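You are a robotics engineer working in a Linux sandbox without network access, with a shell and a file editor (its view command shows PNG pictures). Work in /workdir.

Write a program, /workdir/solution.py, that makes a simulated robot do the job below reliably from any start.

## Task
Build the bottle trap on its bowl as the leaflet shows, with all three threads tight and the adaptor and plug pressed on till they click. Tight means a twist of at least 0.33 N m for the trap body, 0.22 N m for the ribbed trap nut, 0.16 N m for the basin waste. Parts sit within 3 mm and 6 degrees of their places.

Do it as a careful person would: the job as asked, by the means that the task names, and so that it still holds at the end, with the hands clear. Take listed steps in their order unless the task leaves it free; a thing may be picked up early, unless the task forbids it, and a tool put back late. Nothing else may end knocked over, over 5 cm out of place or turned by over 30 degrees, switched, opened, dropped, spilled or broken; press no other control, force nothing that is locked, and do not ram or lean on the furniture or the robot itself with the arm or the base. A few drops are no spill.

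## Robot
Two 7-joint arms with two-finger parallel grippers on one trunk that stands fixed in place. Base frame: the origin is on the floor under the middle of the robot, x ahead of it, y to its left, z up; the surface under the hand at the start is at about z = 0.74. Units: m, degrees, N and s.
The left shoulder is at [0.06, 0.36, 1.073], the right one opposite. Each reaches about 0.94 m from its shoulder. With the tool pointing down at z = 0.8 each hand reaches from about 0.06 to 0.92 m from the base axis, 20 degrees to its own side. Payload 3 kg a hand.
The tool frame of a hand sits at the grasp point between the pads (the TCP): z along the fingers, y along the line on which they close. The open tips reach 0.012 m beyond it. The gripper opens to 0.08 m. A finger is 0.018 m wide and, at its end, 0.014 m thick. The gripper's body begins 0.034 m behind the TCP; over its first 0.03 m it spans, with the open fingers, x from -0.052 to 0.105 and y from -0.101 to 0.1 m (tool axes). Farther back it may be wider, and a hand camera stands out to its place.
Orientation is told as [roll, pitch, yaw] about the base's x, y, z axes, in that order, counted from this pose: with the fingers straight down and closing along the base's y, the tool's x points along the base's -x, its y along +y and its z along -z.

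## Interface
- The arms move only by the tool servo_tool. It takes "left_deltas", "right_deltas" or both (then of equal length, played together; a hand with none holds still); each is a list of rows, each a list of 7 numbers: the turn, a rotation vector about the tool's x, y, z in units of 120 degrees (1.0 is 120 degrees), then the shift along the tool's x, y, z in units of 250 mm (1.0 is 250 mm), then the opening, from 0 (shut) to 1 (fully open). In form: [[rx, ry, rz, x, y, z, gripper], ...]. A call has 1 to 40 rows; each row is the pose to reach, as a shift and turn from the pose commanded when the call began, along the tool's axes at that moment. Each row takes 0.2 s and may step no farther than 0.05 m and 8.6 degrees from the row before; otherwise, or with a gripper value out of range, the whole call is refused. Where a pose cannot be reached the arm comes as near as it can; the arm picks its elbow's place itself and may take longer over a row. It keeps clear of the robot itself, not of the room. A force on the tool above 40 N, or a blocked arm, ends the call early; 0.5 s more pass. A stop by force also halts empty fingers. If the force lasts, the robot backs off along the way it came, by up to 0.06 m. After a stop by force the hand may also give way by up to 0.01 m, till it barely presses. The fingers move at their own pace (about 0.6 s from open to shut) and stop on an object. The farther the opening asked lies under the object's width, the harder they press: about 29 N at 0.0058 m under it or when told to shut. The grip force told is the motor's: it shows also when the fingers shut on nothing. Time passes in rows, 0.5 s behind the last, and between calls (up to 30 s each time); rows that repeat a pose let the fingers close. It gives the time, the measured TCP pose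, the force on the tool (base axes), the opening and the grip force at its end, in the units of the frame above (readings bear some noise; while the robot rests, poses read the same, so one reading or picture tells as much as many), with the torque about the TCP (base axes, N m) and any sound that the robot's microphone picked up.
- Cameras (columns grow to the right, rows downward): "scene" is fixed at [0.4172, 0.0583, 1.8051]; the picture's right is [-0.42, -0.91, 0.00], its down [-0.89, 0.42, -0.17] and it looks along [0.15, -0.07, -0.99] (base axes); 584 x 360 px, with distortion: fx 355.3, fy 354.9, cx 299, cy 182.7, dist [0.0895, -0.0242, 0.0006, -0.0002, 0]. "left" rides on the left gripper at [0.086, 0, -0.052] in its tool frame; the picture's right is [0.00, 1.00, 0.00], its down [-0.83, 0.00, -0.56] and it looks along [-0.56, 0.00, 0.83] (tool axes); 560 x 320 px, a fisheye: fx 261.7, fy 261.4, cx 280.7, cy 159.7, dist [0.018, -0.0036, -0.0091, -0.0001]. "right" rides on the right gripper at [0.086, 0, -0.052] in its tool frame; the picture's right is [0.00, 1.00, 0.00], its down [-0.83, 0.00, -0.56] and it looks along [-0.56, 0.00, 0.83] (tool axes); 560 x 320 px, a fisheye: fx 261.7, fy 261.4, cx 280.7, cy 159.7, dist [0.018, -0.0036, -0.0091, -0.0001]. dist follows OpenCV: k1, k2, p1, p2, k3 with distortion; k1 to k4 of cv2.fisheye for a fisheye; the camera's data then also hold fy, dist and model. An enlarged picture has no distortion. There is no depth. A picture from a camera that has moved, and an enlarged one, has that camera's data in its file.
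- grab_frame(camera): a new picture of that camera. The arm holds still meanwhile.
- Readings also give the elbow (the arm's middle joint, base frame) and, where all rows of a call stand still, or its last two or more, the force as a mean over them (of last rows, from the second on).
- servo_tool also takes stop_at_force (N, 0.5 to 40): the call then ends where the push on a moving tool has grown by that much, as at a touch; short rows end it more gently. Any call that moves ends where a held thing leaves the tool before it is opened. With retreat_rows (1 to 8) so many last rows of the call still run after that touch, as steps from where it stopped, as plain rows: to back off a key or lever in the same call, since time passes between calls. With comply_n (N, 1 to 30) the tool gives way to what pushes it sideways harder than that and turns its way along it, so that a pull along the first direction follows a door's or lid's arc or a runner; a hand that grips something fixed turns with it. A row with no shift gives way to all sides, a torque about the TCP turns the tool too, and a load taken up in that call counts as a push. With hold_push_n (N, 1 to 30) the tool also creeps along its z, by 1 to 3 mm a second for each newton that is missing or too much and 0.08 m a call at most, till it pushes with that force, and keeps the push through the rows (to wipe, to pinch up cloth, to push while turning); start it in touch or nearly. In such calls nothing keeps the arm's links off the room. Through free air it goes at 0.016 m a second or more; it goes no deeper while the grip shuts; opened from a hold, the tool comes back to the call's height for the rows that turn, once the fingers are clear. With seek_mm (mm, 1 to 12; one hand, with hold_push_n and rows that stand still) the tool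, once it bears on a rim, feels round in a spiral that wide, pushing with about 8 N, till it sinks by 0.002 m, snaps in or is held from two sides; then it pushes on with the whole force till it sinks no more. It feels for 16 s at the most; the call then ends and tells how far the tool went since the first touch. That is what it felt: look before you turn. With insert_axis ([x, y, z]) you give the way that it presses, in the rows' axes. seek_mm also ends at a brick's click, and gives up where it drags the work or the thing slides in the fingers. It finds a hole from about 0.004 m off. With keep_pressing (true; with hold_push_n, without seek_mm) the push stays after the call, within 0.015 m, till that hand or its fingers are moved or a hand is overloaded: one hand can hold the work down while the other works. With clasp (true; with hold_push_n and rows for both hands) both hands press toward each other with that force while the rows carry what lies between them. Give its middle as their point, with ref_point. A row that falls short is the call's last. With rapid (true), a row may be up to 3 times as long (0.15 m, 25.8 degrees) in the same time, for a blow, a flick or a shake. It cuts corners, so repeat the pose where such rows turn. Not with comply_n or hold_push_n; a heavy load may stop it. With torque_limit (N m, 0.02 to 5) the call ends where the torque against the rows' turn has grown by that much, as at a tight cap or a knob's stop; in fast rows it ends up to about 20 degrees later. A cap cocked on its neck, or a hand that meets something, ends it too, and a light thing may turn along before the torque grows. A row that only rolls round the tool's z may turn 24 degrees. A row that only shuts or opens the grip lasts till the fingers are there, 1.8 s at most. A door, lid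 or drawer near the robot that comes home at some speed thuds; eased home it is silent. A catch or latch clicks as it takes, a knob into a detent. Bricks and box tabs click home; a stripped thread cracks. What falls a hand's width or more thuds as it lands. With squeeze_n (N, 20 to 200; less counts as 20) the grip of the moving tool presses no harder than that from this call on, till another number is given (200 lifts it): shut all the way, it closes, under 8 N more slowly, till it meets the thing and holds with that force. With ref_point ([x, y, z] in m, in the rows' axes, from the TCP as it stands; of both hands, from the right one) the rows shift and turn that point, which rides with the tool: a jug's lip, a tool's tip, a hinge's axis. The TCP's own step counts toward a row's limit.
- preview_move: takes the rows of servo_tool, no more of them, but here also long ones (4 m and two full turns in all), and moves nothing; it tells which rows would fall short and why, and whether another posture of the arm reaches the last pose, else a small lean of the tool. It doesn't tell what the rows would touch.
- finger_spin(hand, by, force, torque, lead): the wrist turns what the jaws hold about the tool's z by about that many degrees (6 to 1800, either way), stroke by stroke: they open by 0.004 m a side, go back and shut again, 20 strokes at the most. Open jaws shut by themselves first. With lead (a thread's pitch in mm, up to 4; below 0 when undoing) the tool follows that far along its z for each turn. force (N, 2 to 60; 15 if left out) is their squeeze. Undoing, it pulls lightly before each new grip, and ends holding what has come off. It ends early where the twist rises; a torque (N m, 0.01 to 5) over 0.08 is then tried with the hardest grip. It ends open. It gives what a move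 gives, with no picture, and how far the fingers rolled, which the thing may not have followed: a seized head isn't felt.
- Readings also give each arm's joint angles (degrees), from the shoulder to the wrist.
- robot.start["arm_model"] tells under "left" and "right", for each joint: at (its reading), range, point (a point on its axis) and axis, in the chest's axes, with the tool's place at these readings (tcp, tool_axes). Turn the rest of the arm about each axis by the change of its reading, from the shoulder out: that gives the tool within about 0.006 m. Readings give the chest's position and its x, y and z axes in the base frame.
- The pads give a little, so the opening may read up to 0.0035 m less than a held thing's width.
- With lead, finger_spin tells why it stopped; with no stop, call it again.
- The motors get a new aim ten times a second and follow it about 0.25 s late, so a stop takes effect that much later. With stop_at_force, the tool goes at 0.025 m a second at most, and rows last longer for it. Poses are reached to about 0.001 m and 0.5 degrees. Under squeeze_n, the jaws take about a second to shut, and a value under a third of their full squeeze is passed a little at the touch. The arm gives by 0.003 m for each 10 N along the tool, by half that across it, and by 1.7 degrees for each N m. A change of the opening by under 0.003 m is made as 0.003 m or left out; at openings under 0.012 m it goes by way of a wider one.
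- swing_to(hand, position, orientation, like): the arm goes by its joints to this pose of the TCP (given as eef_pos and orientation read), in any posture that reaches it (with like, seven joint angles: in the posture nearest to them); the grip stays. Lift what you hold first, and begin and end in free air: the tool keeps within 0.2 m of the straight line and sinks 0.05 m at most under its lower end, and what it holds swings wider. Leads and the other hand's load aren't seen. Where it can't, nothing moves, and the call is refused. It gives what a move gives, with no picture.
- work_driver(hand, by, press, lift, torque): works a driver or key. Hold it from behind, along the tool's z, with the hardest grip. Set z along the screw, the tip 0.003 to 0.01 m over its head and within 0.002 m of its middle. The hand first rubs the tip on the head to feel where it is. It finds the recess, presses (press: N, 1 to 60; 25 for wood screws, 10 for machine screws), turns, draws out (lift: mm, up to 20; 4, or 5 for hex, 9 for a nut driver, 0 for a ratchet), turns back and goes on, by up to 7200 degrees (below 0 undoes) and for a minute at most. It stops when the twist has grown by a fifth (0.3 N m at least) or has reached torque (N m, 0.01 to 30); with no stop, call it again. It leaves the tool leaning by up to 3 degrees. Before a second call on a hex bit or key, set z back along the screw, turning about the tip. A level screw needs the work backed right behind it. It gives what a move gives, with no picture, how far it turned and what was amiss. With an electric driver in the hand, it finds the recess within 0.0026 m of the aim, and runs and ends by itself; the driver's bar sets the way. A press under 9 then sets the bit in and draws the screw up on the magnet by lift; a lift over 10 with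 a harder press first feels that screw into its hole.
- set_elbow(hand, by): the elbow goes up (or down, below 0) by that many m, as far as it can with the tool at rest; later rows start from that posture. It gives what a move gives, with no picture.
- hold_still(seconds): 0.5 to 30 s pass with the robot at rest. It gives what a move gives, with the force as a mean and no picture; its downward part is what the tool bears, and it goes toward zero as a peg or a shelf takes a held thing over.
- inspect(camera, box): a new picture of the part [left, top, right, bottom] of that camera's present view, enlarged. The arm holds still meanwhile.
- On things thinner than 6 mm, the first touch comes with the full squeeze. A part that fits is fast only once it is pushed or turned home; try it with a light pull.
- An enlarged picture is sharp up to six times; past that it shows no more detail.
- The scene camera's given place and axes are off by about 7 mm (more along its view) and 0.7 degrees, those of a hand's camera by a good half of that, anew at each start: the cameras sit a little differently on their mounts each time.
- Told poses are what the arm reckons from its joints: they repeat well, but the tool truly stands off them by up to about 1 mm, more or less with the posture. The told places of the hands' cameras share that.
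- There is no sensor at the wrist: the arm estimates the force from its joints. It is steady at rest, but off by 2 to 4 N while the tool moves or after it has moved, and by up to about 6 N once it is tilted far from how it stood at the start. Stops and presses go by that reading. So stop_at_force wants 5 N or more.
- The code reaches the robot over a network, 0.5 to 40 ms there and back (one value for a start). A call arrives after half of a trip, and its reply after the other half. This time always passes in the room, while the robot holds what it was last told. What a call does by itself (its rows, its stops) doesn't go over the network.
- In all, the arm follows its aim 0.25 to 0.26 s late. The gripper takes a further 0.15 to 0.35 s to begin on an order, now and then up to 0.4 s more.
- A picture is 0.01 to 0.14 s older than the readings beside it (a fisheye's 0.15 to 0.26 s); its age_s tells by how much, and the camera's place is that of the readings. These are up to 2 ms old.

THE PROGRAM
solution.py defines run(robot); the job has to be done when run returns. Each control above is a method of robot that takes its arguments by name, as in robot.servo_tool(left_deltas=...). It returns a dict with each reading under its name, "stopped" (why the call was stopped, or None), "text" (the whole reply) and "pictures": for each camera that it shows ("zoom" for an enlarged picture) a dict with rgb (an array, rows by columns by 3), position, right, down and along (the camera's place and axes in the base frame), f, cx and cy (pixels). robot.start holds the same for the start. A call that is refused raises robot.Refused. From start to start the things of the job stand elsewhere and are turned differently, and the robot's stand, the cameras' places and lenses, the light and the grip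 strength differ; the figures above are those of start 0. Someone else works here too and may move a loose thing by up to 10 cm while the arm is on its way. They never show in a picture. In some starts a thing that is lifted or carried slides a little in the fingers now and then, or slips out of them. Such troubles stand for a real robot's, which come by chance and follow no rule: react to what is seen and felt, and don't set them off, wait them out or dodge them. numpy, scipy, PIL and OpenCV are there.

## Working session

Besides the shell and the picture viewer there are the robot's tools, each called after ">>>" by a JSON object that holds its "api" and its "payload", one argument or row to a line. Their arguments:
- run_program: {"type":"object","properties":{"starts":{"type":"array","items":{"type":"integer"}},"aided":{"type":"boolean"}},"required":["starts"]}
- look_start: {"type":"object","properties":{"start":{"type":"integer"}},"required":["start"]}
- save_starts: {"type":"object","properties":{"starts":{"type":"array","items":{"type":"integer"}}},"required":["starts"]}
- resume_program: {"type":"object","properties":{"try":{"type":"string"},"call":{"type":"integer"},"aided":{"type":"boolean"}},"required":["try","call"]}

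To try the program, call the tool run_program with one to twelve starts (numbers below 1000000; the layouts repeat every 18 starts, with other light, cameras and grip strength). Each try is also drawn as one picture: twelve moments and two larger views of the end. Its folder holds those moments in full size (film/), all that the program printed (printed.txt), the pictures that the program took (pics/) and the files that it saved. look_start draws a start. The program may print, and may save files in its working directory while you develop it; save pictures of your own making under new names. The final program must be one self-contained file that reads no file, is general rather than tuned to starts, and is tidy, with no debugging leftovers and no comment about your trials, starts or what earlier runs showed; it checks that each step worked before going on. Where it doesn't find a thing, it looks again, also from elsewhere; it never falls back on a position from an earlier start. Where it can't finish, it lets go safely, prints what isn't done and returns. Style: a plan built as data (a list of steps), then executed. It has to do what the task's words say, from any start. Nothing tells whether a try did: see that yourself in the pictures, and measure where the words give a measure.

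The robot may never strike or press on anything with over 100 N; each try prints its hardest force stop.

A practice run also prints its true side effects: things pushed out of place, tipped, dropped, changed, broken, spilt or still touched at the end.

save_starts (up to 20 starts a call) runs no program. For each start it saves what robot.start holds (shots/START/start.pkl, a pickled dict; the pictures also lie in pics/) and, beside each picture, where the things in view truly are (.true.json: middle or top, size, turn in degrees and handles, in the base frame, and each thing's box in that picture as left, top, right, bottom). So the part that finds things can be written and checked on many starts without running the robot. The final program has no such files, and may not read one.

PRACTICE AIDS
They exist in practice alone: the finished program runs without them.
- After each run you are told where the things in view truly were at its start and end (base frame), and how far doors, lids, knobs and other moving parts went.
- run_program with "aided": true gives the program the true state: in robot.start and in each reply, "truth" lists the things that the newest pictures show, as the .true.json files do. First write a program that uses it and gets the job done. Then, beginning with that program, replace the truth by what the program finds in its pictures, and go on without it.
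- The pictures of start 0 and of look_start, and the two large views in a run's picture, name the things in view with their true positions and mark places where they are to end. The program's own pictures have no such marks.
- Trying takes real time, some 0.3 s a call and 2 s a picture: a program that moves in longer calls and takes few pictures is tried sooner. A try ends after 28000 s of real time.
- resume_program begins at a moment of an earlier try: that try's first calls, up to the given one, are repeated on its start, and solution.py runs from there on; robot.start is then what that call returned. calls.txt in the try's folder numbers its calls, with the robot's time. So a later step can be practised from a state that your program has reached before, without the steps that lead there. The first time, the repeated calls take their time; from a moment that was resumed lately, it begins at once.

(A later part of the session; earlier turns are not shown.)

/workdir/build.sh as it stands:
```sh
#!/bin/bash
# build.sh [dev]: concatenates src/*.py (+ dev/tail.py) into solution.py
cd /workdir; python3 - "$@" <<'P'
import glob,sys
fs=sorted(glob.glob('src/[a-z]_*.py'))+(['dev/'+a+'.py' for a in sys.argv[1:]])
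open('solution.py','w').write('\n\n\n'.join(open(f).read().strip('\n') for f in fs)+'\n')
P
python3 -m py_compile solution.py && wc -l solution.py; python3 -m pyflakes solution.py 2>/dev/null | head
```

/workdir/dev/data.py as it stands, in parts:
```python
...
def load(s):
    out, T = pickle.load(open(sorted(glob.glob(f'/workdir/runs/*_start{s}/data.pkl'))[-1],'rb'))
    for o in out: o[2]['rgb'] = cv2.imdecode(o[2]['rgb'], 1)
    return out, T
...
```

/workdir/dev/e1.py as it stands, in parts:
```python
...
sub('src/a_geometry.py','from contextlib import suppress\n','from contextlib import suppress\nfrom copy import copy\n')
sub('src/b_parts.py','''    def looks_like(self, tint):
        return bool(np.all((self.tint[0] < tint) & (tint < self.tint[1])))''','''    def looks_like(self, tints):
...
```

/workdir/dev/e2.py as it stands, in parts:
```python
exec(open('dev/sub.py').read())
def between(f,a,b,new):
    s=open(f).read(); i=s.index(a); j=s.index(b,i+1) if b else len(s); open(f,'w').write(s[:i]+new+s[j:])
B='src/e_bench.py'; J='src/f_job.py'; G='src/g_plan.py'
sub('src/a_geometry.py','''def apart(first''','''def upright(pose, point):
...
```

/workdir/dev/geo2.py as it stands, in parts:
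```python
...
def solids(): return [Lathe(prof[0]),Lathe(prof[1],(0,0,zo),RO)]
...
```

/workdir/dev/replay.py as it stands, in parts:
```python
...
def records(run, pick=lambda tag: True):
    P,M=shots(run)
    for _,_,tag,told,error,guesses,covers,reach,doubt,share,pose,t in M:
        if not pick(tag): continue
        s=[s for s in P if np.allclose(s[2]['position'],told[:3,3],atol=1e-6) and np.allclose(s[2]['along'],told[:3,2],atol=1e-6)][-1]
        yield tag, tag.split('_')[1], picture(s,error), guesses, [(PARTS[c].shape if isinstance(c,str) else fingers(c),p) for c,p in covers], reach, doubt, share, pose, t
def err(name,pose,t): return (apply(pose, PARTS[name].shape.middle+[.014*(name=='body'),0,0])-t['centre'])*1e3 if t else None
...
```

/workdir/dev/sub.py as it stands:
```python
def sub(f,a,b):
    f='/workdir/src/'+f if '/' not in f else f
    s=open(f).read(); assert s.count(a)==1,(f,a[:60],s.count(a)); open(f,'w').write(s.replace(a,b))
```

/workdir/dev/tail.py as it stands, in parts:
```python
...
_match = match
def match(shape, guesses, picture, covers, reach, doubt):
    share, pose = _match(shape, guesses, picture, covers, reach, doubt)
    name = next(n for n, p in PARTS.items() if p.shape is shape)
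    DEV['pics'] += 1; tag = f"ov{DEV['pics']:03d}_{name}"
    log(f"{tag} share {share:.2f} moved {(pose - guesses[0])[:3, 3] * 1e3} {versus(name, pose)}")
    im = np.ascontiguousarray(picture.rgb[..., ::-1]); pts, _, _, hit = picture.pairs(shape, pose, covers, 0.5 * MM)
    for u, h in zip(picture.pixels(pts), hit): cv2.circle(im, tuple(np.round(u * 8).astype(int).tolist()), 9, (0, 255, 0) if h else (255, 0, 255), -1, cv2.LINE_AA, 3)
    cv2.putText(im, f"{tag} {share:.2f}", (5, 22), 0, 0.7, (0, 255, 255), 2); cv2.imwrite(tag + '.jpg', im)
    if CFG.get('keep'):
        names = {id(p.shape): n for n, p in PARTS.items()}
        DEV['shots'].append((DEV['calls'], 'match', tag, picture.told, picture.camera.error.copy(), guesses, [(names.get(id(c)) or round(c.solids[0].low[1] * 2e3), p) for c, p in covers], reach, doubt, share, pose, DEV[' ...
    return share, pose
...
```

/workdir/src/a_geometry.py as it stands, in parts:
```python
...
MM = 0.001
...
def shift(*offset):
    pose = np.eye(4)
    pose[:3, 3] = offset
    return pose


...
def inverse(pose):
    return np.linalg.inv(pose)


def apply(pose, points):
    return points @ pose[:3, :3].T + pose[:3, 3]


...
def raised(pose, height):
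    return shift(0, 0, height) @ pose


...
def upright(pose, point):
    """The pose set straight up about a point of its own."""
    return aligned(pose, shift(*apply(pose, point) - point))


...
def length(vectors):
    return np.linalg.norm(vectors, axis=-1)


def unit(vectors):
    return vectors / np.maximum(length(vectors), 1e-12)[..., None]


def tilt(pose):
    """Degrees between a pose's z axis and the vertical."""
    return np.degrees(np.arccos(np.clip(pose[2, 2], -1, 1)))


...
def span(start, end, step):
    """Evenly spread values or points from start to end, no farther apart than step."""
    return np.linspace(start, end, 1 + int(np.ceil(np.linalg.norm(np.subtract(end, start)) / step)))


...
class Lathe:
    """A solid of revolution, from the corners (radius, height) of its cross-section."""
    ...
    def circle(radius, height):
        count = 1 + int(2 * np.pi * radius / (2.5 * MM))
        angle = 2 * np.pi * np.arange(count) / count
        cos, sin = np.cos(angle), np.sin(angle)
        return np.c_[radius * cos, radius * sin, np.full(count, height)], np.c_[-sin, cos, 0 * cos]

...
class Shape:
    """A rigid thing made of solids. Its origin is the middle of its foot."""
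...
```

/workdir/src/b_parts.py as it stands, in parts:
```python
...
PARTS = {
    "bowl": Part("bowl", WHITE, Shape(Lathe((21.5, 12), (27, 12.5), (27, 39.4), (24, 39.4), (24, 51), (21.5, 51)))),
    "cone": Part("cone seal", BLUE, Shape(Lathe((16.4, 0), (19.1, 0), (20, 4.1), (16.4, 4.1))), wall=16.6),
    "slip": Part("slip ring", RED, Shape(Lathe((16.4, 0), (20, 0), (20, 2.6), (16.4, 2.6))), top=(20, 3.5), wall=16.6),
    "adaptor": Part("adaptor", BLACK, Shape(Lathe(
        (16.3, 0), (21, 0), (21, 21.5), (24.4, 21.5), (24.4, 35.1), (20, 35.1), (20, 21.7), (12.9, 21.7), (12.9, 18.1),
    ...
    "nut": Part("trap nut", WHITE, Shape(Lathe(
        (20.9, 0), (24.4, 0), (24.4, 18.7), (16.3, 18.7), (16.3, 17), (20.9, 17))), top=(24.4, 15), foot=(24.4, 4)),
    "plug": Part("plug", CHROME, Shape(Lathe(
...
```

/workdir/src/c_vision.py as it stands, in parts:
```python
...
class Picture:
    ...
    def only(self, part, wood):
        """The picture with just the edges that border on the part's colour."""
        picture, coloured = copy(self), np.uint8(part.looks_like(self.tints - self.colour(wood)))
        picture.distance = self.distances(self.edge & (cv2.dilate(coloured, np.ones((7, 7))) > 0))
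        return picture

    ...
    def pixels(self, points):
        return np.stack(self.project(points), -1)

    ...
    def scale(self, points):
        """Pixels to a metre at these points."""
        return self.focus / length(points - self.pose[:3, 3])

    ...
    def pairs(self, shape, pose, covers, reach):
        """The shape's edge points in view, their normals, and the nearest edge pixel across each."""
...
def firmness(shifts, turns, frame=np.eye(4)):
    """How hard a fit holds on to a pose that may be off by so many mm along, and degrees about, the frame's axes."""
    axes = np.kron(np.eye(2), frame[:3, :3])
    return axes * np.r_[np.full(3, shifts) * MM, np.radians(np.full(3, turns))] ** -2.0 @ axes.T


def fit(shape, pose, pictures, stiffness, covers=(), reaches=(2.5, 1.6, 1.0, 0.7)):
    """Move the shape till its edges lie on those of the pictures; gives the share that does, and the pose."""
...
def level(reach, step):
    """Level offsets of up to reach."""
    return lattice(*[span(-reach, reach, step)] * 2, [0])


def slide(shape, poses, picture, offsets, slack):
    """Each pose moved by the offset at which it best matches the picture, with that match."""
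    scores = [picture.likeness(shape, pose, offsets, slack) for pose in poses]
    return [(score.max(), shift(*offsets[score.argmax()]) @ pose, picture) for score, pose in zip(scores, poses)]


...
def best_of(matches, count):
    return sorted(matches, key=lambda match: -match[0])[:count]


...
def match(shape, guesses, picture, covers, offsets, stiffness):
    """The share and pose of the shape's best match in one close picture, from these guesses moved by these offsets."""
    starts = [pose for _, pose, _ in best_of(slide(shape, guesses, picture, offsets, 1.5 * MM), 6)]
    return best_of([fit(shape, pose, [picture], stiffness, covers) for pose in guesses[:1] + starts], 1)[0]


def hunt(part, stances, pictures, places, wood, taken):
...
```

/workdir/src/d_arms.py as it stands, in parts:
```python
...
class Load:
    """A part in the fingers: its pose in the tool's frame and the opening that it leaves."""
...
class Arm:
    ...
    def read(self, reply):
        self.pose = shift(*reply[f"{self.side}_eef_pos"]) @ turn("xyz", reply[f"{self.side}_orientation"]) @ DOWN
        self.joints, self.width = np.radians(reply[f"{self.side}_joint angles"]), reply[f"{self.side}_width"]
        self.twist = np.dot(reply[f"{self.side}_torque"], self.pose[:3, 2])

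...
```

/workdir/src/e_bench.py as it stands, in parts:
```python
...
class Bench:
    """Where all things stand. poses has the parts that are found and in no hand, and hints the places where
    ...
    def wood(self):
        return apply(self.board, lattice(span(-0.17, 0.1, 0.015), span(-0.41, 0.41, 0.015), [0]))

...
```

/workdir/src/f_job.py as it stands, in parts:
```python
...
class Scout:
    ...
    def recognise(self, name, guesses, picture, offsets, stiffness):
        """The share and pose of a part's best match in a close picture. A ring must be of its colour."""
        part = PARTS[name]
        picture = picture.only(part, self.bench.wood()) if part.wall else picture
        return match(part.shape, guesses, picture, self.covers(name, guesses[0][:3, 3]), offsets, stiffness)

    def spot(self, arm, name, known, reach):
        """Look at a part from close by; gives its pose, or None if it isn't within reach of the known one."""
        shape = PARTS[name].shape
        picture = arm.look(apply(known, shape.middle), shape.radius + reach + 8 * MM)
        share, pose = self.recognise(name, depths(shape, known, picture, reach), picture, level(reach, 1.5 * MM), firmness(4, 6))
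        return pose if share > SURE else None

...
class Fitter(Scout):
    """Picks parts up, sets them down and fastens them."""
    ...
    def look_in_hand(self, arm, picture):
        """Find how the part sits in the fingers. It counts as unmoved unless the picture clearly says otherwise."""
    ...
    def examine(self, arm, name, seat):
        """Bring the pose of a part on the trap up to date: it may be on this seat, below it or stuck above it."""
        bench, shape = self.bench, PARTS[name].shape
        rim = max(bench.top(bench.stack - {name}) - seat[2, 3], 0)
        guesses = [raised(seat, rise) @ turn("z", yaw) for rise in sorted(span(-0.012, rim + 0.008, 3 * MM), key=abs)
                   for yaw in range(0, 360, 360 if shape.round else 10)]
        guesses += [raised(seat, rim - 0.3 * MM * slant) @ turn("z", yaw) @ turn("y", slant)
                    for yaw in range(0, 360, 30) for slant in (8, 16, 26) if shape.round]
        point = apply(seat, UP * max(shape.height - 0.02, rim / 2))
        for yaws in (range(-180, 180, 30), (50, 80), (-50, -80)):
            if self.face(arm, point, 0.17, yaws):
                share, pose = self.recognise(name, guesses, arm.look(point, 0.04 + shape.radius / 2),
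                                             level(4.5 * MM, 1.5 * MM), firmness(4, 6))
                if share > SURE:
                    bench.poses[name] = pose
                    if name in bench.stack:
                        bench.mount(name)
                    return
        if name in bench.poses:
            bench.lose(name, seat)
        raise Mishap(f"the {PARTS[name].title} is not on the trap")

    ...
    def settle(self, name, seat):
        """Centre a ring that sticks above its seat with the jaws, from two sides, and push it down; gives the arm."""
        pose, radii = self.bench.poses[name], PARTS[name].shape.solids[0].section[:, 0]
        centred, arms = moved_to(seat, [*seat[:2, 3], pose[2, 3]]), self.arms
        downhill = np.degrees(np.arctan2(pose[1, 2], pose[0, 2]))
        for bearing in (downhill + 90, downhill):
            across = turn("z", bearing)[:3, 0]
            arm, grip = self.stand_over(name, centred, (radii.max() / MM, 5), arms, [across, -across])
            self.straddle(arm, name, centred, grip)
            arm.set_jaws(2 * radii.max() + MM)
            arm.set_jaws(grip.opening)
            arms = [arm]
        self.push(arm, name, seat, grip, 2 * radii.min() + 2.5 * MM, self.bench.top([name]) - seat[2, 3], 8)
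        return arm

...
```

```bash
cd /workdir && python3 - <<'E'
exec(open('dev/sub.py').read())
T='dev/tail.py'
sub(T,'def match(shape, guesses, picture, covers, reach, doubt):\n    share, pose = _match(shape, guesses, picture, covers, reach, doubt)','def match(shape, guesses, picture, covers, reach, doubt):\n    share, pose = _match(shape, guesses, picture, covers, reach, doubt)')
sub(T,"guesses, [(names","guesses[:1], [(names")
sub(T,"for c, p in covers], reach, doubt, share","for c, p in covers], len(guesses), len(reach), share")
E
cat > dev/r3.py <<'E'
exec(open('/workdir/dev/replay.py').read())
class FA: pass
for run in sys.argv[1:]:
    st=pickle.load(open(f'/workdir/runs/{run}/state1.pkl','rb'))
    F=Fitter.__new__(Fitter); F.bench=B=Bench(); B.board=st['bench']['board']
    for tag,n,p,g,c,reach,d,share,pose,t in records(run):
        if int(tag[2:5])<25: continue
        F.covers=lambda *a: c; t0=time.time()
        arm=FA(); arm.look=lambda *a: p
        if reach==.012 or reach==.006: kind='loose'; new=F.spot(arm,n,g[0],reach); 
        elif reach==.009:
            kind='hand'; fg=[(o,pl) for o,pl in c if len(o.solids)==8]; o,pl=min(fg,key=lambda f:length(f[1][:3,3]-apply(g[0],PARTS[n].shape.middle)))
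            arm.pose=pl; arm.load=Load(n,inverse(pl)@g[0],2*o.solids[0].low[1]); F.look_in_hand(arm,p); new=pl@arm.load.pose
        elif len(g)==1:
            kind='mate'; q,new=F.recognise(n,[upright(g[0],PARTS[n].shape.middle)],p,level(4*MM,MM),firmness((3,3,.2),(.5,.5,2))); kind+='%.2f'%q
        else:
            kind='exam'; F.face=lambda *a: True; B.poses={'bowl':B.board}; B.stack={'bowl'}
            if n not in('seal','dip','body'): B.poses['pipe']=raised(B.board,.068); B.stack.add('pipe')
            try: F.examine(arm,n,g[0]); new=B.poses[n]
            except Mishap: new=None
        print(run[4:],tag,kind,'old',err(n,pose,t),'%.0f'%tilt(pose),'new',None if new is None else (err(n,new,t),round(tilt(new))),t['tilt'],'%.1fs'%(time.time()-t0))
E
(python3 dev/r3.py 029_start3 028_start0 > /tmp/p1 2>&1 & python3 dev/r3.py 029_start8 028_start4 > /tmp/p2 2>&1; wait; cat /tmp/p1 /tmp/p2 | sed 's/array//; s/  */ /g; s/start//')
```

```text
3 ov025_slip loose old [ 0.1 0.9 -0.6] 1 new (([-0.3, 0.7, 0.1]), 0) 0 0.2s
3 ov026_plug loose old [ 0.5 1. -0.3] 0 new (([ 0.6, 1. , -0.2]), 0) 0 0.1s
3 ov027_dip loose old [-0.8 1.6 -1.3] 180 new (([-0.8, 1.7, -1.2]), 180) 180 0.2s
3 ov028_seal loose old [ 0.6 0.2 -1.5] 1 new (([ 0.7, 0.2, -1.6]), 1) 0 0.2s
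3 ov029_seal loose old [ 1.2 0.1 -1.1] 10 new (([ 1. , 0.1, -0.8]), 10) 10 0.2s
3 ov030_seal exam old [ 1.2 0. -1.5] 4 new (([ 1.2, 0.1, -1.6]), 4) 4 0.3s
3 ov031_bowl mate0.62 old [ 0.3 0.1 -1.4] 0 new (([-0.1, 0. , -0.5]), 0) 0 0.1s
3 ov032_seal exam old [ 0.5 -0.2 -0.8] 0 new (([ 0.7, -0.3, -1.7]), 4) 0 0.2s
3 ov033_dip loose old [-0.4 1.3 -0.8] 180 new (([-0.4, 1.3, -0.8]), 180) 180 0.2s
3 ov034_dip exam old [ 1.5 0.6 -1.5] 91 new (([ 1.6, 0.6, -1.7]), 91) 91 0.2s
3 ov035_dip loose old [0.3 1.2 0.2] 91 new (([-0.1, 0.7, 0.2]), 91) 91 0.3s
3 ov036_dip exam old [ 0.6 -0.2 -1.5] 0 new (([ 0.6, -0.2, -1.5]), 0) 1 0.2s
3 ov037_bowl mate0.66 old [-0.3 -0.1 -0.6] 0 new (([ 0.1, 0. , -1.4]), 0) 0 0.1s
3 ov038_dip exam old [ 0.6 0. -0.9] 1 new (([ 1.3, 0.3, -1.7]), 1) 0 0.2s
3 ov039_pipe loose old [ 0.8 0.8 -0.2] 0 new (([ 0.8, 0.8, -0.2]), 0) 0 0.2s
3 ov040_pipe exam old [ 1.2 0.7 -0.3] 0 new (([ 1.2, 0.8, -0.3]), 0) 0 0.2s
3 ov041_body loose old [1.5 1.6 0.1] 91 new (([1.5, 1.6, 0.1]), 91) 92 0.4s
3 ov042_body exam old [ 1.6 0.9 -1. ] 1 new (([-14.2, -2. , -1.2]), 0) 1 1.2s
3 ov043_body exam old [ 1.8 0.7 -0.8] 0 new (([ 1.8, 0.7, -0.8]), 0) 1 0.5s
3 ov044_dip mate0.56 old [2. 0.7 0. ] 1 new (([ 1.2, -0.2, -0.7]), 0) 0 0.1s
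3 ov045_body exam old [ 0.9 1.3 -0.6] 0 new (([ 0.9, 1.4, -0.5]), 0) 0 0.9s
3 ov046_body exam old [ 1.2 0.2 -1.6] 0 new (([ 1.2, 0.2, -1.7]), 0) 0 0.6s
3 ov047_body exam old [ 0.6 0.5 -1.7] 1 new (([ 0.6, 0.5, -1.7]), 1) 0 0.6s
3 ov048_pipe loose old [ 0.1 -0.1 0.7] 0 new (([ 0.2, -0.1, 0.6]), 0) 0 0.2s
3 ov049_pipe exam old [ 0.9 -0.2 0.9] 1 new (([ 0.9, -0.1, 0.8]), 0) 0 0.2s
3 ov050_body mate0.38 old [ 0.2 -0.3 0. ] 1 new (([ 0.8, 0.1, -1.7]), 0) 0 0.2s
3 ov051_pipe exam old [1.5 0. 0. ] 1 new (([ 0.9, -0.2, 0.3]), 0) 0 0.2s
3 ov052_body mate0.44 old [ 0.1 -0.4 0.1] 1 new (([ 0.8, 0.2, -1.7]), 0) 0 0.1s
3 ov053_pipe exam old [1.4 0.5 0.1] 0 new (([1.4, 0.5, 0.1]), 0) 0 0.2s
3 ov054_cone loose old [ 0.3 -0.1 1.4] 0 new (([-0.1, -0.3, 2.1]), 0) 0 0.2s
3 ov055_cone loose old [0.2 0. 0. ] 24 new (([ 0.1, -0.1, 0.3]), 24) 25 0.2s
3 ov056_cone loose old [-0.2 -0.6 1.3] 25 new (([-0.1, -0.6, 1.2]), 25) 25 0.2s
3 ov057_cone exam old [-0.8 0.6 1.7] 14 new (([0.7, 0. , 0.7]), 14) 14 0.3s
3 ov058_pipe mate0.73 old [0.5 0.1 0.8] 0 new (([0.7, 0.1, 0.1]), 0) 0 0.1s
3 ov059_cone exam old [-0.4 1.1 1.9] 1 new (([-0.4, 1.2, 1.8]), 1) 1 0.3s
3 ov060_pipe mate0.75 old [1. 0.2 0.7] 0 new (([0.7, 0.4, 0.7]), 0) 0 0.1s
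3 ov061_cone exam old [ 0.9 0.4 -37.6] 1 new (([-0.3, -0.4, 0.8]), 14) 14 0.2s
3 ov062_slip loose old [ 0.4 -0.4 0.3] 1 new (([ 0.4, -0.4, 0.3]), 1) 0 0.2s
3 ov063_slip exam old [-0.7 0.1 1.6] 1 new (([-0.5, 0.2, 1.4]), 1) 1 0.3s
3 ov064_pipe mate0.59 old [ 0.5 -0.3 0.6] 0 new (([ 0.4, -0.3, 0.7]), 0) 0 0.1s
3 ov065_slip exam old [-3.1 -0.7 2.8] 14 new None 14 0.8s
3 ov066_pipe mate0.52 old [-0.6 -0.3 1.3] 0 new (([-0.2, -0.1, 0.6]), 0) 0 0.1s
3 ov067_slip exam old [-4. 0.1 2.2] 0 new (([-2.5, -0.2, 1.6]), 0) 1 0.3s
3 ov068_pipe mate0.43 old [ 1.4 -0. -0.8] 0 new (([-1.4, 0.2, 1.2]), 0) 0 0.1s
3 ov069_slip exam old [-1.7 0.2 1. ] 0 new (([-3.1, 0.3, 1.4]), 0) 1 0.3s
3 ov070_pipe mate0.41 old [-0.1 0.3 -0.2] 0 new (([-0.3, 0.3, 1.3]), 0) 0 0.1s
3 ov071_slip exam old [-3.1 11.9 5.5] 6 new (([ 1. , -0. , 1.1]), 5) 4 0.3s
3 ov072_pipe mate0.64 old [ 1.5 -0.3 -0. ] 0 new (([ 1.4, -0.3, -0.2]), 0) 0 0.1s
0 ov025_slip loose old [ 0.2 -0.8 0.9] 0 new (([ 0.5, -0.6, 0.3]), 1) 0 0.2s
0 ov026_body loose old [-0.4 -0.6 -1.1] 92 new (([-0.4, -0.6, -1. ]), 92) 92 0.4s
0 ov027_plug loose old [ 0.1 -0.2 0.6] 0 new (([ 0.2, -0.1, 0.5]), 0) 0 0.1s
0 ov028_seal loose old [-0. -0.5 0.3] 0 new (([ 0.6, -0.6, -0.2]), 1) 0 0.2s
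0 ov029_seal loose old [-0.3 -0.2 0.4] 9 new (([-0.4, -0.3, 0.5]), 9) 9 0.2s
0 ov030_seal exam old [-0.2 -0.7 0.7] 12 new (([-0.5, -0.3, -0.5]), 15) 12 0.3s
0 ov031_bowl mate0.75 old [-0.1 -0.1 0.3] 0 new (([ 0.2, -0. , -0.4]), 0) 0 0.1s
0 ov032_seal exam old [-0.4 -0.3 0.5] 0 new (([-0.4, -0.3, 0.4]), 0) 0 0.3s
0 ov033_bowl mate0.83 old [ 0. -0.4 0.2] 0 new (([ 0. , -0.4, 0.3]), 0) 0 0.1s
0 ov034_seal exam old [ 0. -1.2 0.4] 1 new (([ 0.1, -1.2, 0.4]), 1) 1 0.3s
0 ov035_bowl mate0.84 old [ 0.2 -0.6 -0.3] 0 new (([-0.2, -0.7, 0.2]), 0) 0 0.1s
0 ov036_seal exam old [ 0.2 -0.5 0.4] 0 new (([ 0.3, -0.6, 0.1]), 1) 0 0.2s
0 ov037_dip loose old [ 0.2 -0.7 0.1] 1 new (([ 0.3, -0.7, -0.1]), 0) 0 0.2s
0 ov038_dip exam old [ 0.2 -0.5 0.9] 1 new (([ 0.2, -0.5, 1. ]), 1) 1 0.2s
0 ov039_bowl mate0.67 old [-0.1 -0.7 0.5] 0 new (([ 0.1, -0.8, -0.3]), 0) 0 0.1s
0 ov040_dip exam old [ 0.2 -0.9 0. ] 0 new (([ 0.1, -0.8, 0.1]), 0) 0 0.2s
0 ov041_body loose old [-0. -0. -0.8] 92 new (([-0. , -0. , -0.8]), 92) 92 0.4s
0 ov042_body exam old [-0.9 -0.5 -0.9] 0 new (([-0.8, -0.6, -0.9]), 0) 0 1.1s
0 ov043_bowl mate0.00 old [-2.8 2.4 2.1] 0 new (([-0.1, -0.7, 0.5]), 0) 0 0.0s
0 ov044_body exam old [-0.2 -0.5 -1.2] 0 new (([-0.2, -0.5, -1.2]), 0) 0 0.6s
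/workdir/src/c_vision.py:34: RuntimeWarning: overflow encountered in multiply
 layer[1:-1, 1:-1] = np.minimum(4 * cv2.distanceTransform(np.uint8(~alike), cv2.DIST_L2, 3), 255)[1:-1, 1:-1]
8 ov025_slip loose old [0.9 0.7 0.1] 1 new (([0.6, 0.6, 0.5]), 1) 0 0.2s
8 ov026_seal loose old [ 0.9 0.6 -1.6] 1 new (([-0.2, 0.3, -0.2]), 1) 0 0.2s
8 ov027_body loose old [-0. -0.2 -0.6] 92 new (([-0.1, -0.1, -0.3]), 92) 92 0.3s
8 ov028_plug loose old [-0.2 0.8 -0.1] 1 new (([-0.4, 0.8, 0.1]), 1) 0 0.1s
8 ov029_seal loose old [-0.2 1.5 -0.7] 1 new (([-0.6, 1.3, -0. ]), 1) 0 0.3s
8 ov030_seal loose old [-0.4 1.5 0.1] 12 new (([-0.1, 1.5, -0.4]), 11) 12 0.2s
8 ov031_seal exam old [-0.8 1.5 -0.2] 4 new (([-0.9, 1.5, -0.1]), 4) 3 0.3s
8 ov032_bowl mate0.76 old [-0.5 1.2 0.2] 0 new (([-0.1, 1.1, -0.5]), 0) 0 0.1s
8 ov033_seal exam old [0.8 1.2 0.2] 2 new (([ 0.9, 1.2, -0. ]), 2) 0 0.2s
8 ov034_dip loose old [ 0.2 1.3 -0.6] 1 new (([-0. , 1.4, -0.3]), 1) 0 0.2s
8 ov035_dip exam old [-0.3 1.1 -0.5] 0 new (([-0.3, 1.1, -0.5]), 0) 0 0.2s
8 ov036_bowl mate0.53 old [-1.4 2.4 0.1] 0 new (([-1.4, 2.4, 0.2]), 0) 0 0.1s
8 ov037_dip exam old [-0.2 1.9 -0.5] 1 new (([-0.7, 2.4, 0.2]), 1) 0 0.2s
8 ov038_body loose old [ 0.5 0.5 -0.6] 92 new (([ 0.5, 0.5, -0.6]), 92) 92 0.4s
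8 ov039_body exam old [0.1 1.4 0.3] 1 new (([0. , 1.4, 0.4]), 1) 1 0.6s
8 ov040_dip mate0.44 old [-0.2 2.7 4.5] 1 new (([-0.2, 2.3, -0.5]), 0) 0 0.1s
8 ov041_body exam old [ 0.4 0.8 -0.6] 0 new (([ 0.4, 0.8, -0.7]), 0) 0 0.9s
8 ov042_body exam old [ 0.2 1.6 -0.6] 0 new (([ 0.2, 1.6, -0.7]), 0) 0 0.6s
8 ov043_body exam old [-0.2 0.7 -0.7] 0 new (([-0.2, 0.7, -0.6]), 0) 0 0.6s
8 ov044_pipe loose old [ 0.1 1.5 -0.9] 0 new (([ 0.2, 1.5, -1. ]), 0) 0 0.1s
8 ov045_pipe exam old [ 0.3 0.7 -0.2] 0 new (([ 0.3, 0.7, -0.3]), 0) 0 0.2s
8 ov046_body mate0.45 old [-0.5 1.8 -0.7] 0 new (([-0.5, 1.8, -0.7]), 0) 0 0.2s
8 ov047_pipe exam old [-0.4 1.4 0.7] 0 new (([-0.4, 1.4, 0.7]), 0) 0 0.2s
8 ov048_body mate0.51 old [-0.4 1.6 -1.3] 1 new (([-0.5, 1.5, -0.6]), 0) 0 0.2s
8 ov049_pipe exam old [ 0.7 1.1 -0.8] 0 new (([ 0.9, 1. , -1. ]), 0) 0 0.2s
8 ov050_cone loose old [0. 1. 0.1] 0 new (([-0.1, 1.1, 0.4]), 0) 0 0.2s
8 ov051_cone exam old [-1. 1.1 -0. ] 1 new (([-1.4, 1.4, 0.5]), 2) 1 0.3s
8 ov052_pipe mate0.70 old [ 0.4 0.7 -0.8] 0 new (([ 0.5, 0.6, -0.8]), 0) 0 0.1s
8 ov053_cone exam old [-0. 1.3 -0.2] 3 new (([-0.5, 1.4, 0.7]), 3) 0 0.2s
8 ov054_slip loose old [-0.4 1.2 -1. ] 1 new (([-0.4, 1.2, -0.9]), 1) 0 0.2s
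8 ov055_slip exam old [-1.5 1. 0.6] 4 new (([-1.3, 1.1, 0.5]), 3) 4 0.3s
8 ov056_pipe mate0.65 old [ 0.2 1.3 -0.8] 0 new (([ 0.4, 1.2, -0.8]), 0) 0 0.1s
8 ov057_slip exam old [15.3 7.1 -2.9] 17 new (([ 3.2, 0.9, -4.3]), 17) 22 0.3s
8 ov058_pipe mate0.60 old [ 0.2 0.6 -0.9] 0 new (([ 0.4, 0.5, -0.8]), 0) 0 0.1s
8 ov059_slip exam old [-9.3 36.5 1.5] 0 new (([-8.5, 19.1, -4.3]), 2) 5 0.3s
8 ov060_pipe mate0.73 old [-0.5 1.5 -0.8] 0 new (([-0.4, 1.6, -0.9]), 0) 0 0.0s
8 ov061_slip exam old [-24.1 94.2 120.3] 2 new None 180 0.4s
8 ov062_nut loose old [-0.6 0.3 -0.7] 1 new (([-0.6, 0.4, -0.5]), 1) 0 0.2s
8 ov063_nut exam old [-0.7 0. 1. ] 17 new (([ 0.1, 1.5, -0.1]), 2) 1 0.2s
8 ov064_pipe mate0.68 old [-1.2 0.1 -1.8] 0 new (([-0.9, -0.1, -0.8]), 1) 0 0.1s
8 ov065_nut exam old [ 0.2 -0.5 -0.2] 0 new (([ 0.7, 0.4, -1.2]), 9) 17 0.2s
8 ov066_pipe mate0.74 old [-0.2 -0.1 -1.8] 0 new (([-0. , -0.1, -1.8]), 0) 0 0.0s
8 ov067_nut exam old [-0. 1.3 -1.4] 12 new (([ 0.4, 1.4, -1.7]), 11) 18 0.2s
8 ov068_pipe mate0.65 old [-0.7 -0.2 -1.7] 1 new (([-0.6, 0.1, -1.8]), 0) 0 0.0s
8 ov069_nut exam old [-0. -0.1 -1.3] 7 new (([ 0.1, 0.6, -1.6]), 3) 7 0.2s
8 ov070_pipe mate0.84 old [-0.6 0.1 -2.7] 1 new (([-0.6, 0.2, -1.7]), 0) 0 0.0s
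8 ov071_nut exam old [-0.5 0.5 -2.3] 1 new (([-0.5, 1.1, -2.3]), 7) 10 0.2s
8 ov072_pipe mate0.69 old [-1. -0.8 -2.7] 1 new (([-1. , -0.5, -2.7]), 0) 2 0.0s
8 ov073_nut exam old [1. 1. 0.8] 4 new (([ 0.7, 1.1, -0.1]), 0) 0 0.2s
8 ov074_nut exam old [1.2 0.7 0.6] 4 new (([ 0.9, 0.8, -0.5]), 0) 0 0.2s
8 ov075_nut exam old [ 0.2 1.1 -0.5] 4 new (([ 0.6, 1.3, -1.6]), 4) 0 0.2s
8 ov076_adaptor loose old [ 0.5 1.1 -0.7] 1 new (([ 0.7, 1.1, -0.9]), 1) 0 0.2s
8 ov077_adaptor exam old [-0.8 1.2 0.3] 1 new (([-0.7, 1.3, 0.2]), 1) 0 0.4s
8 ov078_pipe mate0.52 old [ 0.3 0.1 -0.1] 1 new (([ 1.5, 0.8, -2.7]), 0) 0 0.1s
8 ov079_adaptor exam old [ 0.1 0.7 -0.6] 2 new (([ 0.1, 0.7, -0.6]), 2) 1 0.4s
8 ov080_adaptor exam old [-0.3 0.8 -0.4] 2 new (([-0.2, 0.8, -0.6]), 2) 1 0.4s
4 ov025_slip loose old [-0.3 0.3 -0.7] 1 new (([-0.5, 0.2, -0.4]), 1) 0 0.2s
4 ov026_seal loose old [ 0.2 -0.1 -1.4] 1 new (([-0.1, -0.2, -1.1]), 1) 0 0.2s
4 ov027_pipe loose old [ 0.4 0.5 -1.1] 0 new (([ 0.5, 0.5, -1.3]), 0) 0 0.2s
4 ov028_body loose old [ 0.4 0.3 -0.1] 91 new (([ 0.4, 0.3, -0.1]), 91) 92 0.4s
4 ov029_plug loose old [-0.2 0.1 0.2] 0 new (([-0.4, 0. , 0.4]), 0) 0 0.2s
4 ov030_nut loose old [ 0.2 -0.6 0.7] 21 new (([ 0.3, -0.6, 0.5]), 21) 21 0.2s
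4 ov031_seal loose old [ 1.1 -0.9 -0.1] 1 new (([ 0.2, -0.4, 0.6]), 0) 0 0.3s
4 ov032_seal loose old [ 0.8 -0.3 -0.4] 13 new (([ 0.8, -0.3, -0.3]), 13) 13 0.3s
4 ov033_seal exam old [ 1. -0.8 -0.4] 3 new (([ 1.1, -1. , -0.6]), 2) 3 0.3s
4 ov034_bowl mate0.72 old [ 0.6 -0.1 -0.4] 0 new (([ 0.6, -0.1, -0.5]), 0) 0 0.1s
4 ov035_seal exam old [ 0.3 -0.2 0.3] 0 new (([ 5.3, -5. , -9.5]), 1) 0 0.2s
4 ov036_dip loose old [ 0.1 0.2 -1.3] 0 new (([ 0.1, 0.2, -1.3]), 0) 0 0.2s
4 ov037_dip loose old [-26.9 -81.8 -0.2] 0 new None 0 0.0s
4 ov038_dip loose old [ 1.2 -0.2 0.1] 0 new (([ 1.1, -0.1, -0.2]), 0) 0 0.2s
4 ov039_dip exam old [ 1.5 0.6 -0.2] 1 new (([ 1.5, 0.6, -0.2]), 1) 0 0.2s
4 ov040_bowl mate0.56 old [ 2. -0.4 0.4] 0 new (([ 1.6, -0.2, -0.4]), 0) 0 0.1s
4 ov041_dip exam old [ 1.4 -0.1 0.6] 1 new (([ 0.8, -0.1, -0.1]), 1) 0 0.2s
4 ov042_body loose old [ 0. 0. -0.6] 92 new (([ 0. , 0. , -0.7]), 92) 92 0.3s
4 ov043_body exam old [0.9 0.7 0.3] 1 new (([0.9, 0.7, 0.3]), 1) 1 1.1s
4 ov044_bowl mate0.00 old [-2.8 2.8 -1.2] 0 new (([ 2. , -0.4, 0.4]), 0) 0 0.0s
4 ov045_body exam old [0.6 1. 0.4] 0 new (([0.6, 1. , 0.4]), 0) 0 0.7s
4 ov046_bowl mate0.00 old [-0.2 0.5 4.3] 0 new (([-2.8, 2.8, -1.2]), 0) 0 0.0s
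```

```bash
cd /workdir && python3 - <<'E'
exec(open('dev/sub.py').read())
V='src/c_vision.py'; J='src/f_job.py'
sub(V,'np.minimum(4 * cv2.distanceTransform(np.uint8(~alike), cv2.DIST_L2, 3), 255)','4 * np.minimum(cv2.distanceTransform(np.uint8(~alike), cv2.DIST_L2, 3), 63)')
sub(V,'''    """The share and pose of the shape's best match in one close picture, from these guesses moved by these offsets."""
    starts = [pose for _, pose, _ in best_of(slide(shape, guesses, picture, offsets, 1.5 * MM), 6)]
    return best_of([fit(shape, pose, [picture], stiffness, covers) for pose in guesses[:1] + starts], 1)[0]''','''    """The share and pose of the shape's best match in one close picture, from these guesses moved by these offsets.
    Of two matches that are about as good, the one nearer to the first guess wins."""
    starts = [pose for _, pose, _ in best_of(slide(shape, guesses, picture, offsets, 1.5 * MM), 6)]
    return max((fit(shape, pose, [picture], stiffness, covers) for pose in guesses[:1] + starts),
               key=lambda found: found[0] - min(0.1, 10 * length((found[1] - guesses[0])[:3, 3])))''')
sub(J,'sorted(span(-0.012, rim + 0.008, 3 * MM), key=abs)\n','sorted(np.arange(0 if PARTS[name].wall else -0.012, rim + 0.009, 3 * MM), key=abs)\n')
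sub('dev/r3.py','reach==.009','abs(reach-.009)<1e-6')
sub('dev/r3.py',"        print(run[4:]","        if kind=='hand' or new is None or length(err(n,new,t))>2.5: print(run[4:]")
E
(python3 dev/r3.py 029_start3 028_start0 > /tmp/p1 2>&1 & python3 dev/r3.py 029_start8 028_start4 > /tmp/p2 2>&1; wait; cat /tmp/p1 /tmp/p2 | sed 's/array//; s/  */ /g; s/start//; s/[()]//g; s/ [0-9.]*s$//')
```

```text
3 ov030_seal hand old [ 1.2 0. -1.5] 4 new [ 1.1, 0. , -1.5], 4 4
3 ov034_dip hand old [ 1.5 0.6 -1.5] 91 new [ 1.5, 0.6, -1.6], 91 91
3 ov036_dip hand old [ 0.6 -0.2 -1.5] 0 new [ 0.4, -0.1, -1.3], 0 1
3 ov040_pipe hand old [ 1.2 0.7 -0.3] 0 new [ 1. , 0.6, -0.2], 0 0
3 ov042_body hand old [ 1.6 0.9 -1. ] 1 new [ 1.5, 0.8, -0.8], 1 1
3 ov043_body hand old [ 1.8 0.7 -0.8] 0 new [ 1.8, 0.8, -0.8], 0 1
3 ov049_pipe hand old [ 0.9 -0.2 0.9] 1 new [ 0.9, -0.2, 0.1], 1 0
3 ov051_pipe hand old [1.5 0. 0. ] 1 new [ 1. , -0.1, 0.2], 0 0
3 ov057_cone hand old [-0.8 0.6 1.7] 14 new [ 1.3, -0.2, 0.2], 14 14
3 ov059_cone hand old [-0.4 1.1 1.9] 1 new [-0.5, 1.3, 1.9], 1 1
3 ov063_slip hand old [-0.7 0.1 1.6] 1 new [-0.6, 0.1, 1.5], 1 1
3 ov065_slip hand old [-3.1 -0.7 2.8] 14 new [-2.3, -0.4, 2. ], 15 14
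3 ov067_slip hand old [-4. 0.1 2.2] 0 new [-3.8, -0.1, 2.2], 0 1
3 ov069_slip hand old [-1.7 0.2 1. ] 0 new [-3.8, 0.1, 1.7], 0 1
3 ov071_slip hand old [-3.1 11.9 5.5] 6 new [0.2, 3.3, 2.3], 4 4
0 ov030_seal hand old [-0.2 -0.7 0.7] 12 new [-0.4, -0.7, 0.9], 12 12
0 ov032_seal hand old [-0.4 -0.3 0.5] 0 new [-0.3, -0.3, 0.4], 0 0
0 ov034_seal hand old [ 0. -1.2 0.4] 1 new [ 0. , -1.2, 0.4], 1 1
0 ov038_dip hand old [ 0.2 -0.5 0.9] 1 new [ 0.2, -0.5, 0.9], 1 1
0 ov042_body hand old [-0.9 -0.5 -0.9] 0 new [-0.8, -0.5, -0.9], 0 0
8 ov031_seal hand old [-0.8 1.5 -0.2] 4 new [-1. , 1.5, -0. ], 4 3
8 ov035_dip hand old [-0.3 1.1 -0.5] 0 new [ 0.1, 1. , -0.7], 0 0
8 ov036_bowl mate0.53 old [-1.4 2.4 0.1] 0 new [-1.4, 2.4, 0.2], 0 0
8 ov039_body hand old [0.1 1.4 0.3] 1 new [-0.1, 1.3, 0.4], 1 1
8 ov045_pipe hand old [ 0.3 0.7 -0.2] 0 new [ 1. , 0.7, -0.4], 1 0
8 ov047_pipe hand old [-0.4 1.4 0.7] 0 new [-0.3, 1.4, 0.4], 0 0
8 ov051_cone hand old [-1. 1.1 -0. ] 1 new [-0.7, 1. , -0.3], 1 1
8 ov055_slip hand old [-1.5 1. 0.6] 4 new [ 0.1, 2. , -1.4], 0 4
8 ov057_slip hand old [15.3 7.1 -2.9] 17 new [0.8, 0.4, 1.5], 16 22
8 ov059_slip hand old [-9.3 36.5 1.5] 0 new [-6.3, 16.3, 1.5], 0 5
8 ov061_slip exam old [-24.1 94.2 120.3] 2 new None 180
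8 ov063_nut hand old [-0.7 0. 1. ] 17 new [ 0.2, 1. , -1.1], 0 1
8 ov065_nut hand old [ 0.2 -0.5 -0.2] 0 new [ 0.1, -1. , 1.1], 0 17
8 ov067_nut hand old [-0. 1.3 -1.4] 12 new [ 0.3, -0. , -0.4], 0 18
8 ov069_nut hand old [-0. -0.1 -1.3] 7 new [-0.2, 0.4, -1.6], 0 7
8 ov071_nut hand old [-0.5 0.5 -2.3] 1 new [-0.2, 0.1, -1.5], 0 10
8 ov072_pipe mate0.69 old [-1. -0.8 -2.7] 1 new [-1. , -0.5, -2.7], 0 2
8 ov077_adaptor hand old [-0.8 1.2 0.3] 1 new [ 0.7, 1.5, -0.6], 0 0
8 ov078_pipe mate0.52 old [ 0.3 0.1 -0.1] 1 new [ 1.5, 0.8, -2.7], 0 0
4 ov033_seal hand old [ 1. -0.8 -0.4] 3 new [ 1. , -0.8, -0.4], 2 3
4 ov037_dip loose old [-26.9 -81.8 -0.2] 0 new None 0
4 ov039_dip hand old [ 1.5 0.6 -0.2] 1 new [ 1.5, 0.4, -0.2], 1 0
4 ov043_body hand old [0.9 0.7 0.3] 1 new [0.8, 0.6, 0.3], 1 1
4 ov045_body hand old [0.6 1. 0.4] 0 new [0.6, 1. , 0.4], 0 0
4 ov046_bowl mate0.00 old [-0.2 0.5 4.3] 0 new [-2.8, 2.8, -1.2], 0 0
```

```bash
cd /workdir && cat > dev/r4.py <<'E'
exec(open('/workdir/dev/replay.py').read())
ims=[]
for run,tag in (('029_start3','ov063_slip'),('029_start3','ov062_slip'),('029_start8','ov051_cone'),('029_start8','ov053_cone'),('029_start8','ov073_nut'),('029_start8','ov062_nut')):
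    (tag,n,p,g,c,reach,d,share,pose,t),=records(run,lambda x:x==tag)
    S=PARTS[n].shape; u=p.pixels(apply(pose,S.middle))[0]; h=int(S.radius*p.scale(pose[:3,3])*1.25)
    im=p.rgb.copy(); k=420/(2*h); M=np.float32([[k,0,-k*(u[0]-h)],[0,k,-k*(u[1]-h)]])
    im=cv2.warpAffine(im,M,(420,420),flags=cv2.INTER_CUBIC)
    pts,_,_,hit=p.pairs(S,pose,c,.5*MM)
    for q,hh in list(zip((p.pixels(pts)-u+h)*k,hit))[::2]: cv2.circle(im,tuple(np.round(q).astype(int).tolist()),1,(0,255,0) if hh else (255,255,0),-1)
    ims.append(im)
cv2.imwrite('/workdir/view/a.png',np.vstack([np.hstack(ims[:3]),np.hstack(ims[3:])])[...,::-1])
E
python3 dev/r4.py
```

```text
(no output)
```

View /workdir/view/a.png

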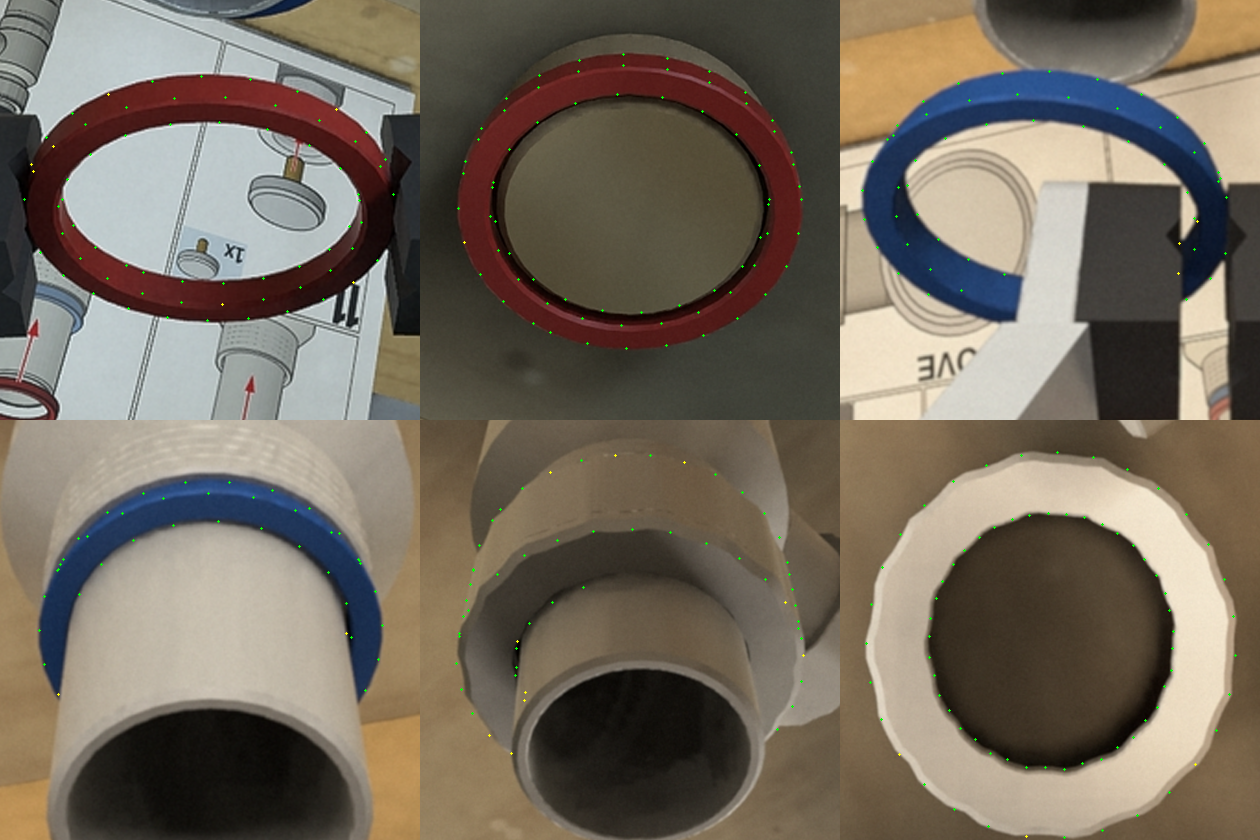

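```bash
cd /workdir && cat > dev/r5.py <<'E'
exec(open('/workdir/dev/replay.py').read())
name=sys.argv[1]
CM={'028_start0':[0,-.5,.2],'028_start4':[.6,-.1,-.3],'029_start3':[.4,0,.3],'029_start8':[0,1.2,-.7]}
R=[]
for run in CM:
    board=pickle.load(open(f'/workdir/runs/{run}/state1.pkl','rb'))['bench']['board']; B=Bench(); B.board=board
    for tag,n,p,g,c,reach,d,share,pose,t in records(run,lambda x:x.endswith(name)):
        if length(err(n,pose,t))>6: continue
        if abs(tilt(pose)-t['tilt'])>3:
            if t['tilt']>2: continue
            pose=upright(pose,PARTS[n].shape.middle)
        R.append((run[-1]+tag[2:5],p.only(PARTS[n],B.wood()) if PARTS[n].wall else p,c,pose@shift(*PARTS[n].shape.middle),np.array(t['centre'])+np.array(CM[run])*MM))
SEC=dict(slip=(lambda ri,ro,h,c,rb,a,rt:[(rb,0),(ro,0),(ro,h-c),(ro-c,h),(rt,h),(ri,a)],[16.4,20,3.2,.3,17,.8,16.5]),
 cone=(lambda ri,r0,r1,h,rb,a,rt:[(rb,0),(r0,0),(r1,h),(rt,h),(ri,a)],[16.4,19.1,20,4.4,17,.8,16.5]),
 nut=(lambda ri,ro,h,c,rt,a,cb:[(20.9,0),(ro-cb,0),(ro,cb),(ro,h-c),(ro-c,h),(rt,h),(ri,a),(20.9,17)],[16.3,24.4,19,.5,16.4,17,.3]))
make,x=SEC[name]; x=np.array(x,float)
def score(sec,show=False):
    S=Shape(Lathe(*sec)); out=[]
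    for tag,p,c,mid,true in R:
        q,pose=fit(S,mid@shift(*-S.middle),[p],firmness(4,4),c,reaches=(1.2,.8,.5,.35))
        e=(apply(pose,S.middle)-true)/MM; dep=e@unit(true-p.pose[:3,3]); out.append((q,dep))
    out=np.array(out)
    if show: print(' '.join(f'{r[0]}:{q:.2f}/{d:.1f}' for r,(q,d) in zip(R,out)))
    return out[:,0].mean()-.08*np.sqrt((out[:,1]**2).mean())
print('old',score(PARTS[name].shape.solids[0].section/MM,True))
best=score(make(*x))
for step in (.3,.3,.15,.15,.08):
    for k in range(len(x)):
        for s in (step,-step):
            while True:
                y=x.copy(); y[k]+=s
                v=score(make(*y)) if y.min()>0.02 else -9
                if v>best+1e-3: best,x=v,y
                else: break
print(name,best,np.round(make(*x),2).tolist()); score(make(*x),True)
E
(python3 dev/r5.py slip > /tmp/p1 2>&1 & python3 dev/r5.py cone > /tmp/p2 2>&1; wait; python3 dev/r5.py nut; cat /tmp/p1 /tmp/p2)
```

```text
4030:0.61/-1.1 8062:0.73/0.3 8063:0.27/-1.1 8069:0.45/0.6 8073:0.44/-1.7 8074:0.43/-1.7 8075:0.50/0.1
old 0.4017067714469227
nut 0.44601164282699546 [[20.9, 0.0], [24.4, 0.0], [24.62, 0.22], [24.62, 18.43], [24.27, 18.78], [16.1, 18.78], [16.3, 17.15], [20.9, 17.0]]
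4030:0.60/-0.5 8062:0.66/-0.1 8063:0.28/-0.8 8069:0.47/0.8 8073:0.47/-0.7 8074:0.47/-0.3 8075:0.50/0.6
0025:0.94/-0.3 4025:0.89/0.4 3025:0.93/1.0 3062:0.92/-0.2 3063:0.60/-1.5 3065:0.36/-3.9 3067:0.34/-4.6 3069:0.41/-2.3 8025:0.90/0.1 8054:0.82/-0.1 8055:0.41/-1.7
old 0.5174898423121097
slip 0.6995871317802691 [[17.16, 0.0], [19.92, 0.0], [19.92, 3.66], [19.85, 3.73], [16.95, 3.73], [16.1, 1.18]]
0025:0.89/-0.6 4025:0.79/0.3 3025:0.88/0.9 3062:0.86/-0.5 3063:0.72/-0.4 3065:0.56/-1.1 3067:0.64/-0.7 3069:0.74/0.4 8025:0.73/0.4 8054:0.79/0.2 8055:0.62/0.2
3054:0.90/-1.1 3055:0.93/0.3 3056:0.95/-1.3 3057:0.56/-1.3 3059:0.56/-1.6 8050:0.86/-0.6 8051:0.69/-1.1 8053:0.78/-0.8
old 0.692584774103042
cone 0.7742327100748687 [[17.45, 0.0], [18.95, 0.0], [20.0, 5.15], [16.5, 5.15], [16.55, 0.88]]
3054:0.80/-0.3 3055:0.95/0.9 3056:0.91/-0.3 3057:0.66/0.0 3059:0.81/-0.4 8050:0.80/0.1 8051:0.68/-0.3 8053:0.84/-0.2
```

```bash
cd /workdir && python3 - <<'E'
exec(open('dev/sub.py').read())
P='src/b_parts.py'
sub(P,'Lathe((16.4, 0), (19.1, 0), (20, 4.1), (16.4, 4.1))','Lathe((17.4, 0), (19, 0), (20, 5.1), (16.5, 5.1), (16.5, 0.9))')
sub(P,'Lathe((16.4, 0), (20, 0), (20, 2.6), (16.4, 2.6))), top=(20, 3.5), wall','Lathe((17.1, 0), (19.9, 0), (19.9, 3.7), (17, 3.7), (16.1, 1.3))),\n                 top=(20, 3.5), wall')
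sub(P,'(20.9, 0), (24.4, 0), (24.4, 18.7), (16.3, 18.7), (16.3, 17), (20.9, 17)','(20.9, 0), (24.5, 0), (24.5, 18.7), (16.2, 18.7), (16.2, 17), (20.9, 17)')
sub('src/f_job.py','''outer''','''outer''') if False else None
sub('src/f_job.py','''seat, grip, 2 * radii.min() + 2.5 * MM,''','''seat, grip, 2 * radii.min() + 3 * MM,''')
E
echo '{"mishaps":6,"keep":1}' > dev/cfg.json; ./build.sh tail; (nohup sh -c 'for i in 1 2 3; do sleep 200; top -b -n 1 | head -15; done' > /tmp/top.txt 2>&1 &)
```

```text
1736 solution.py
```

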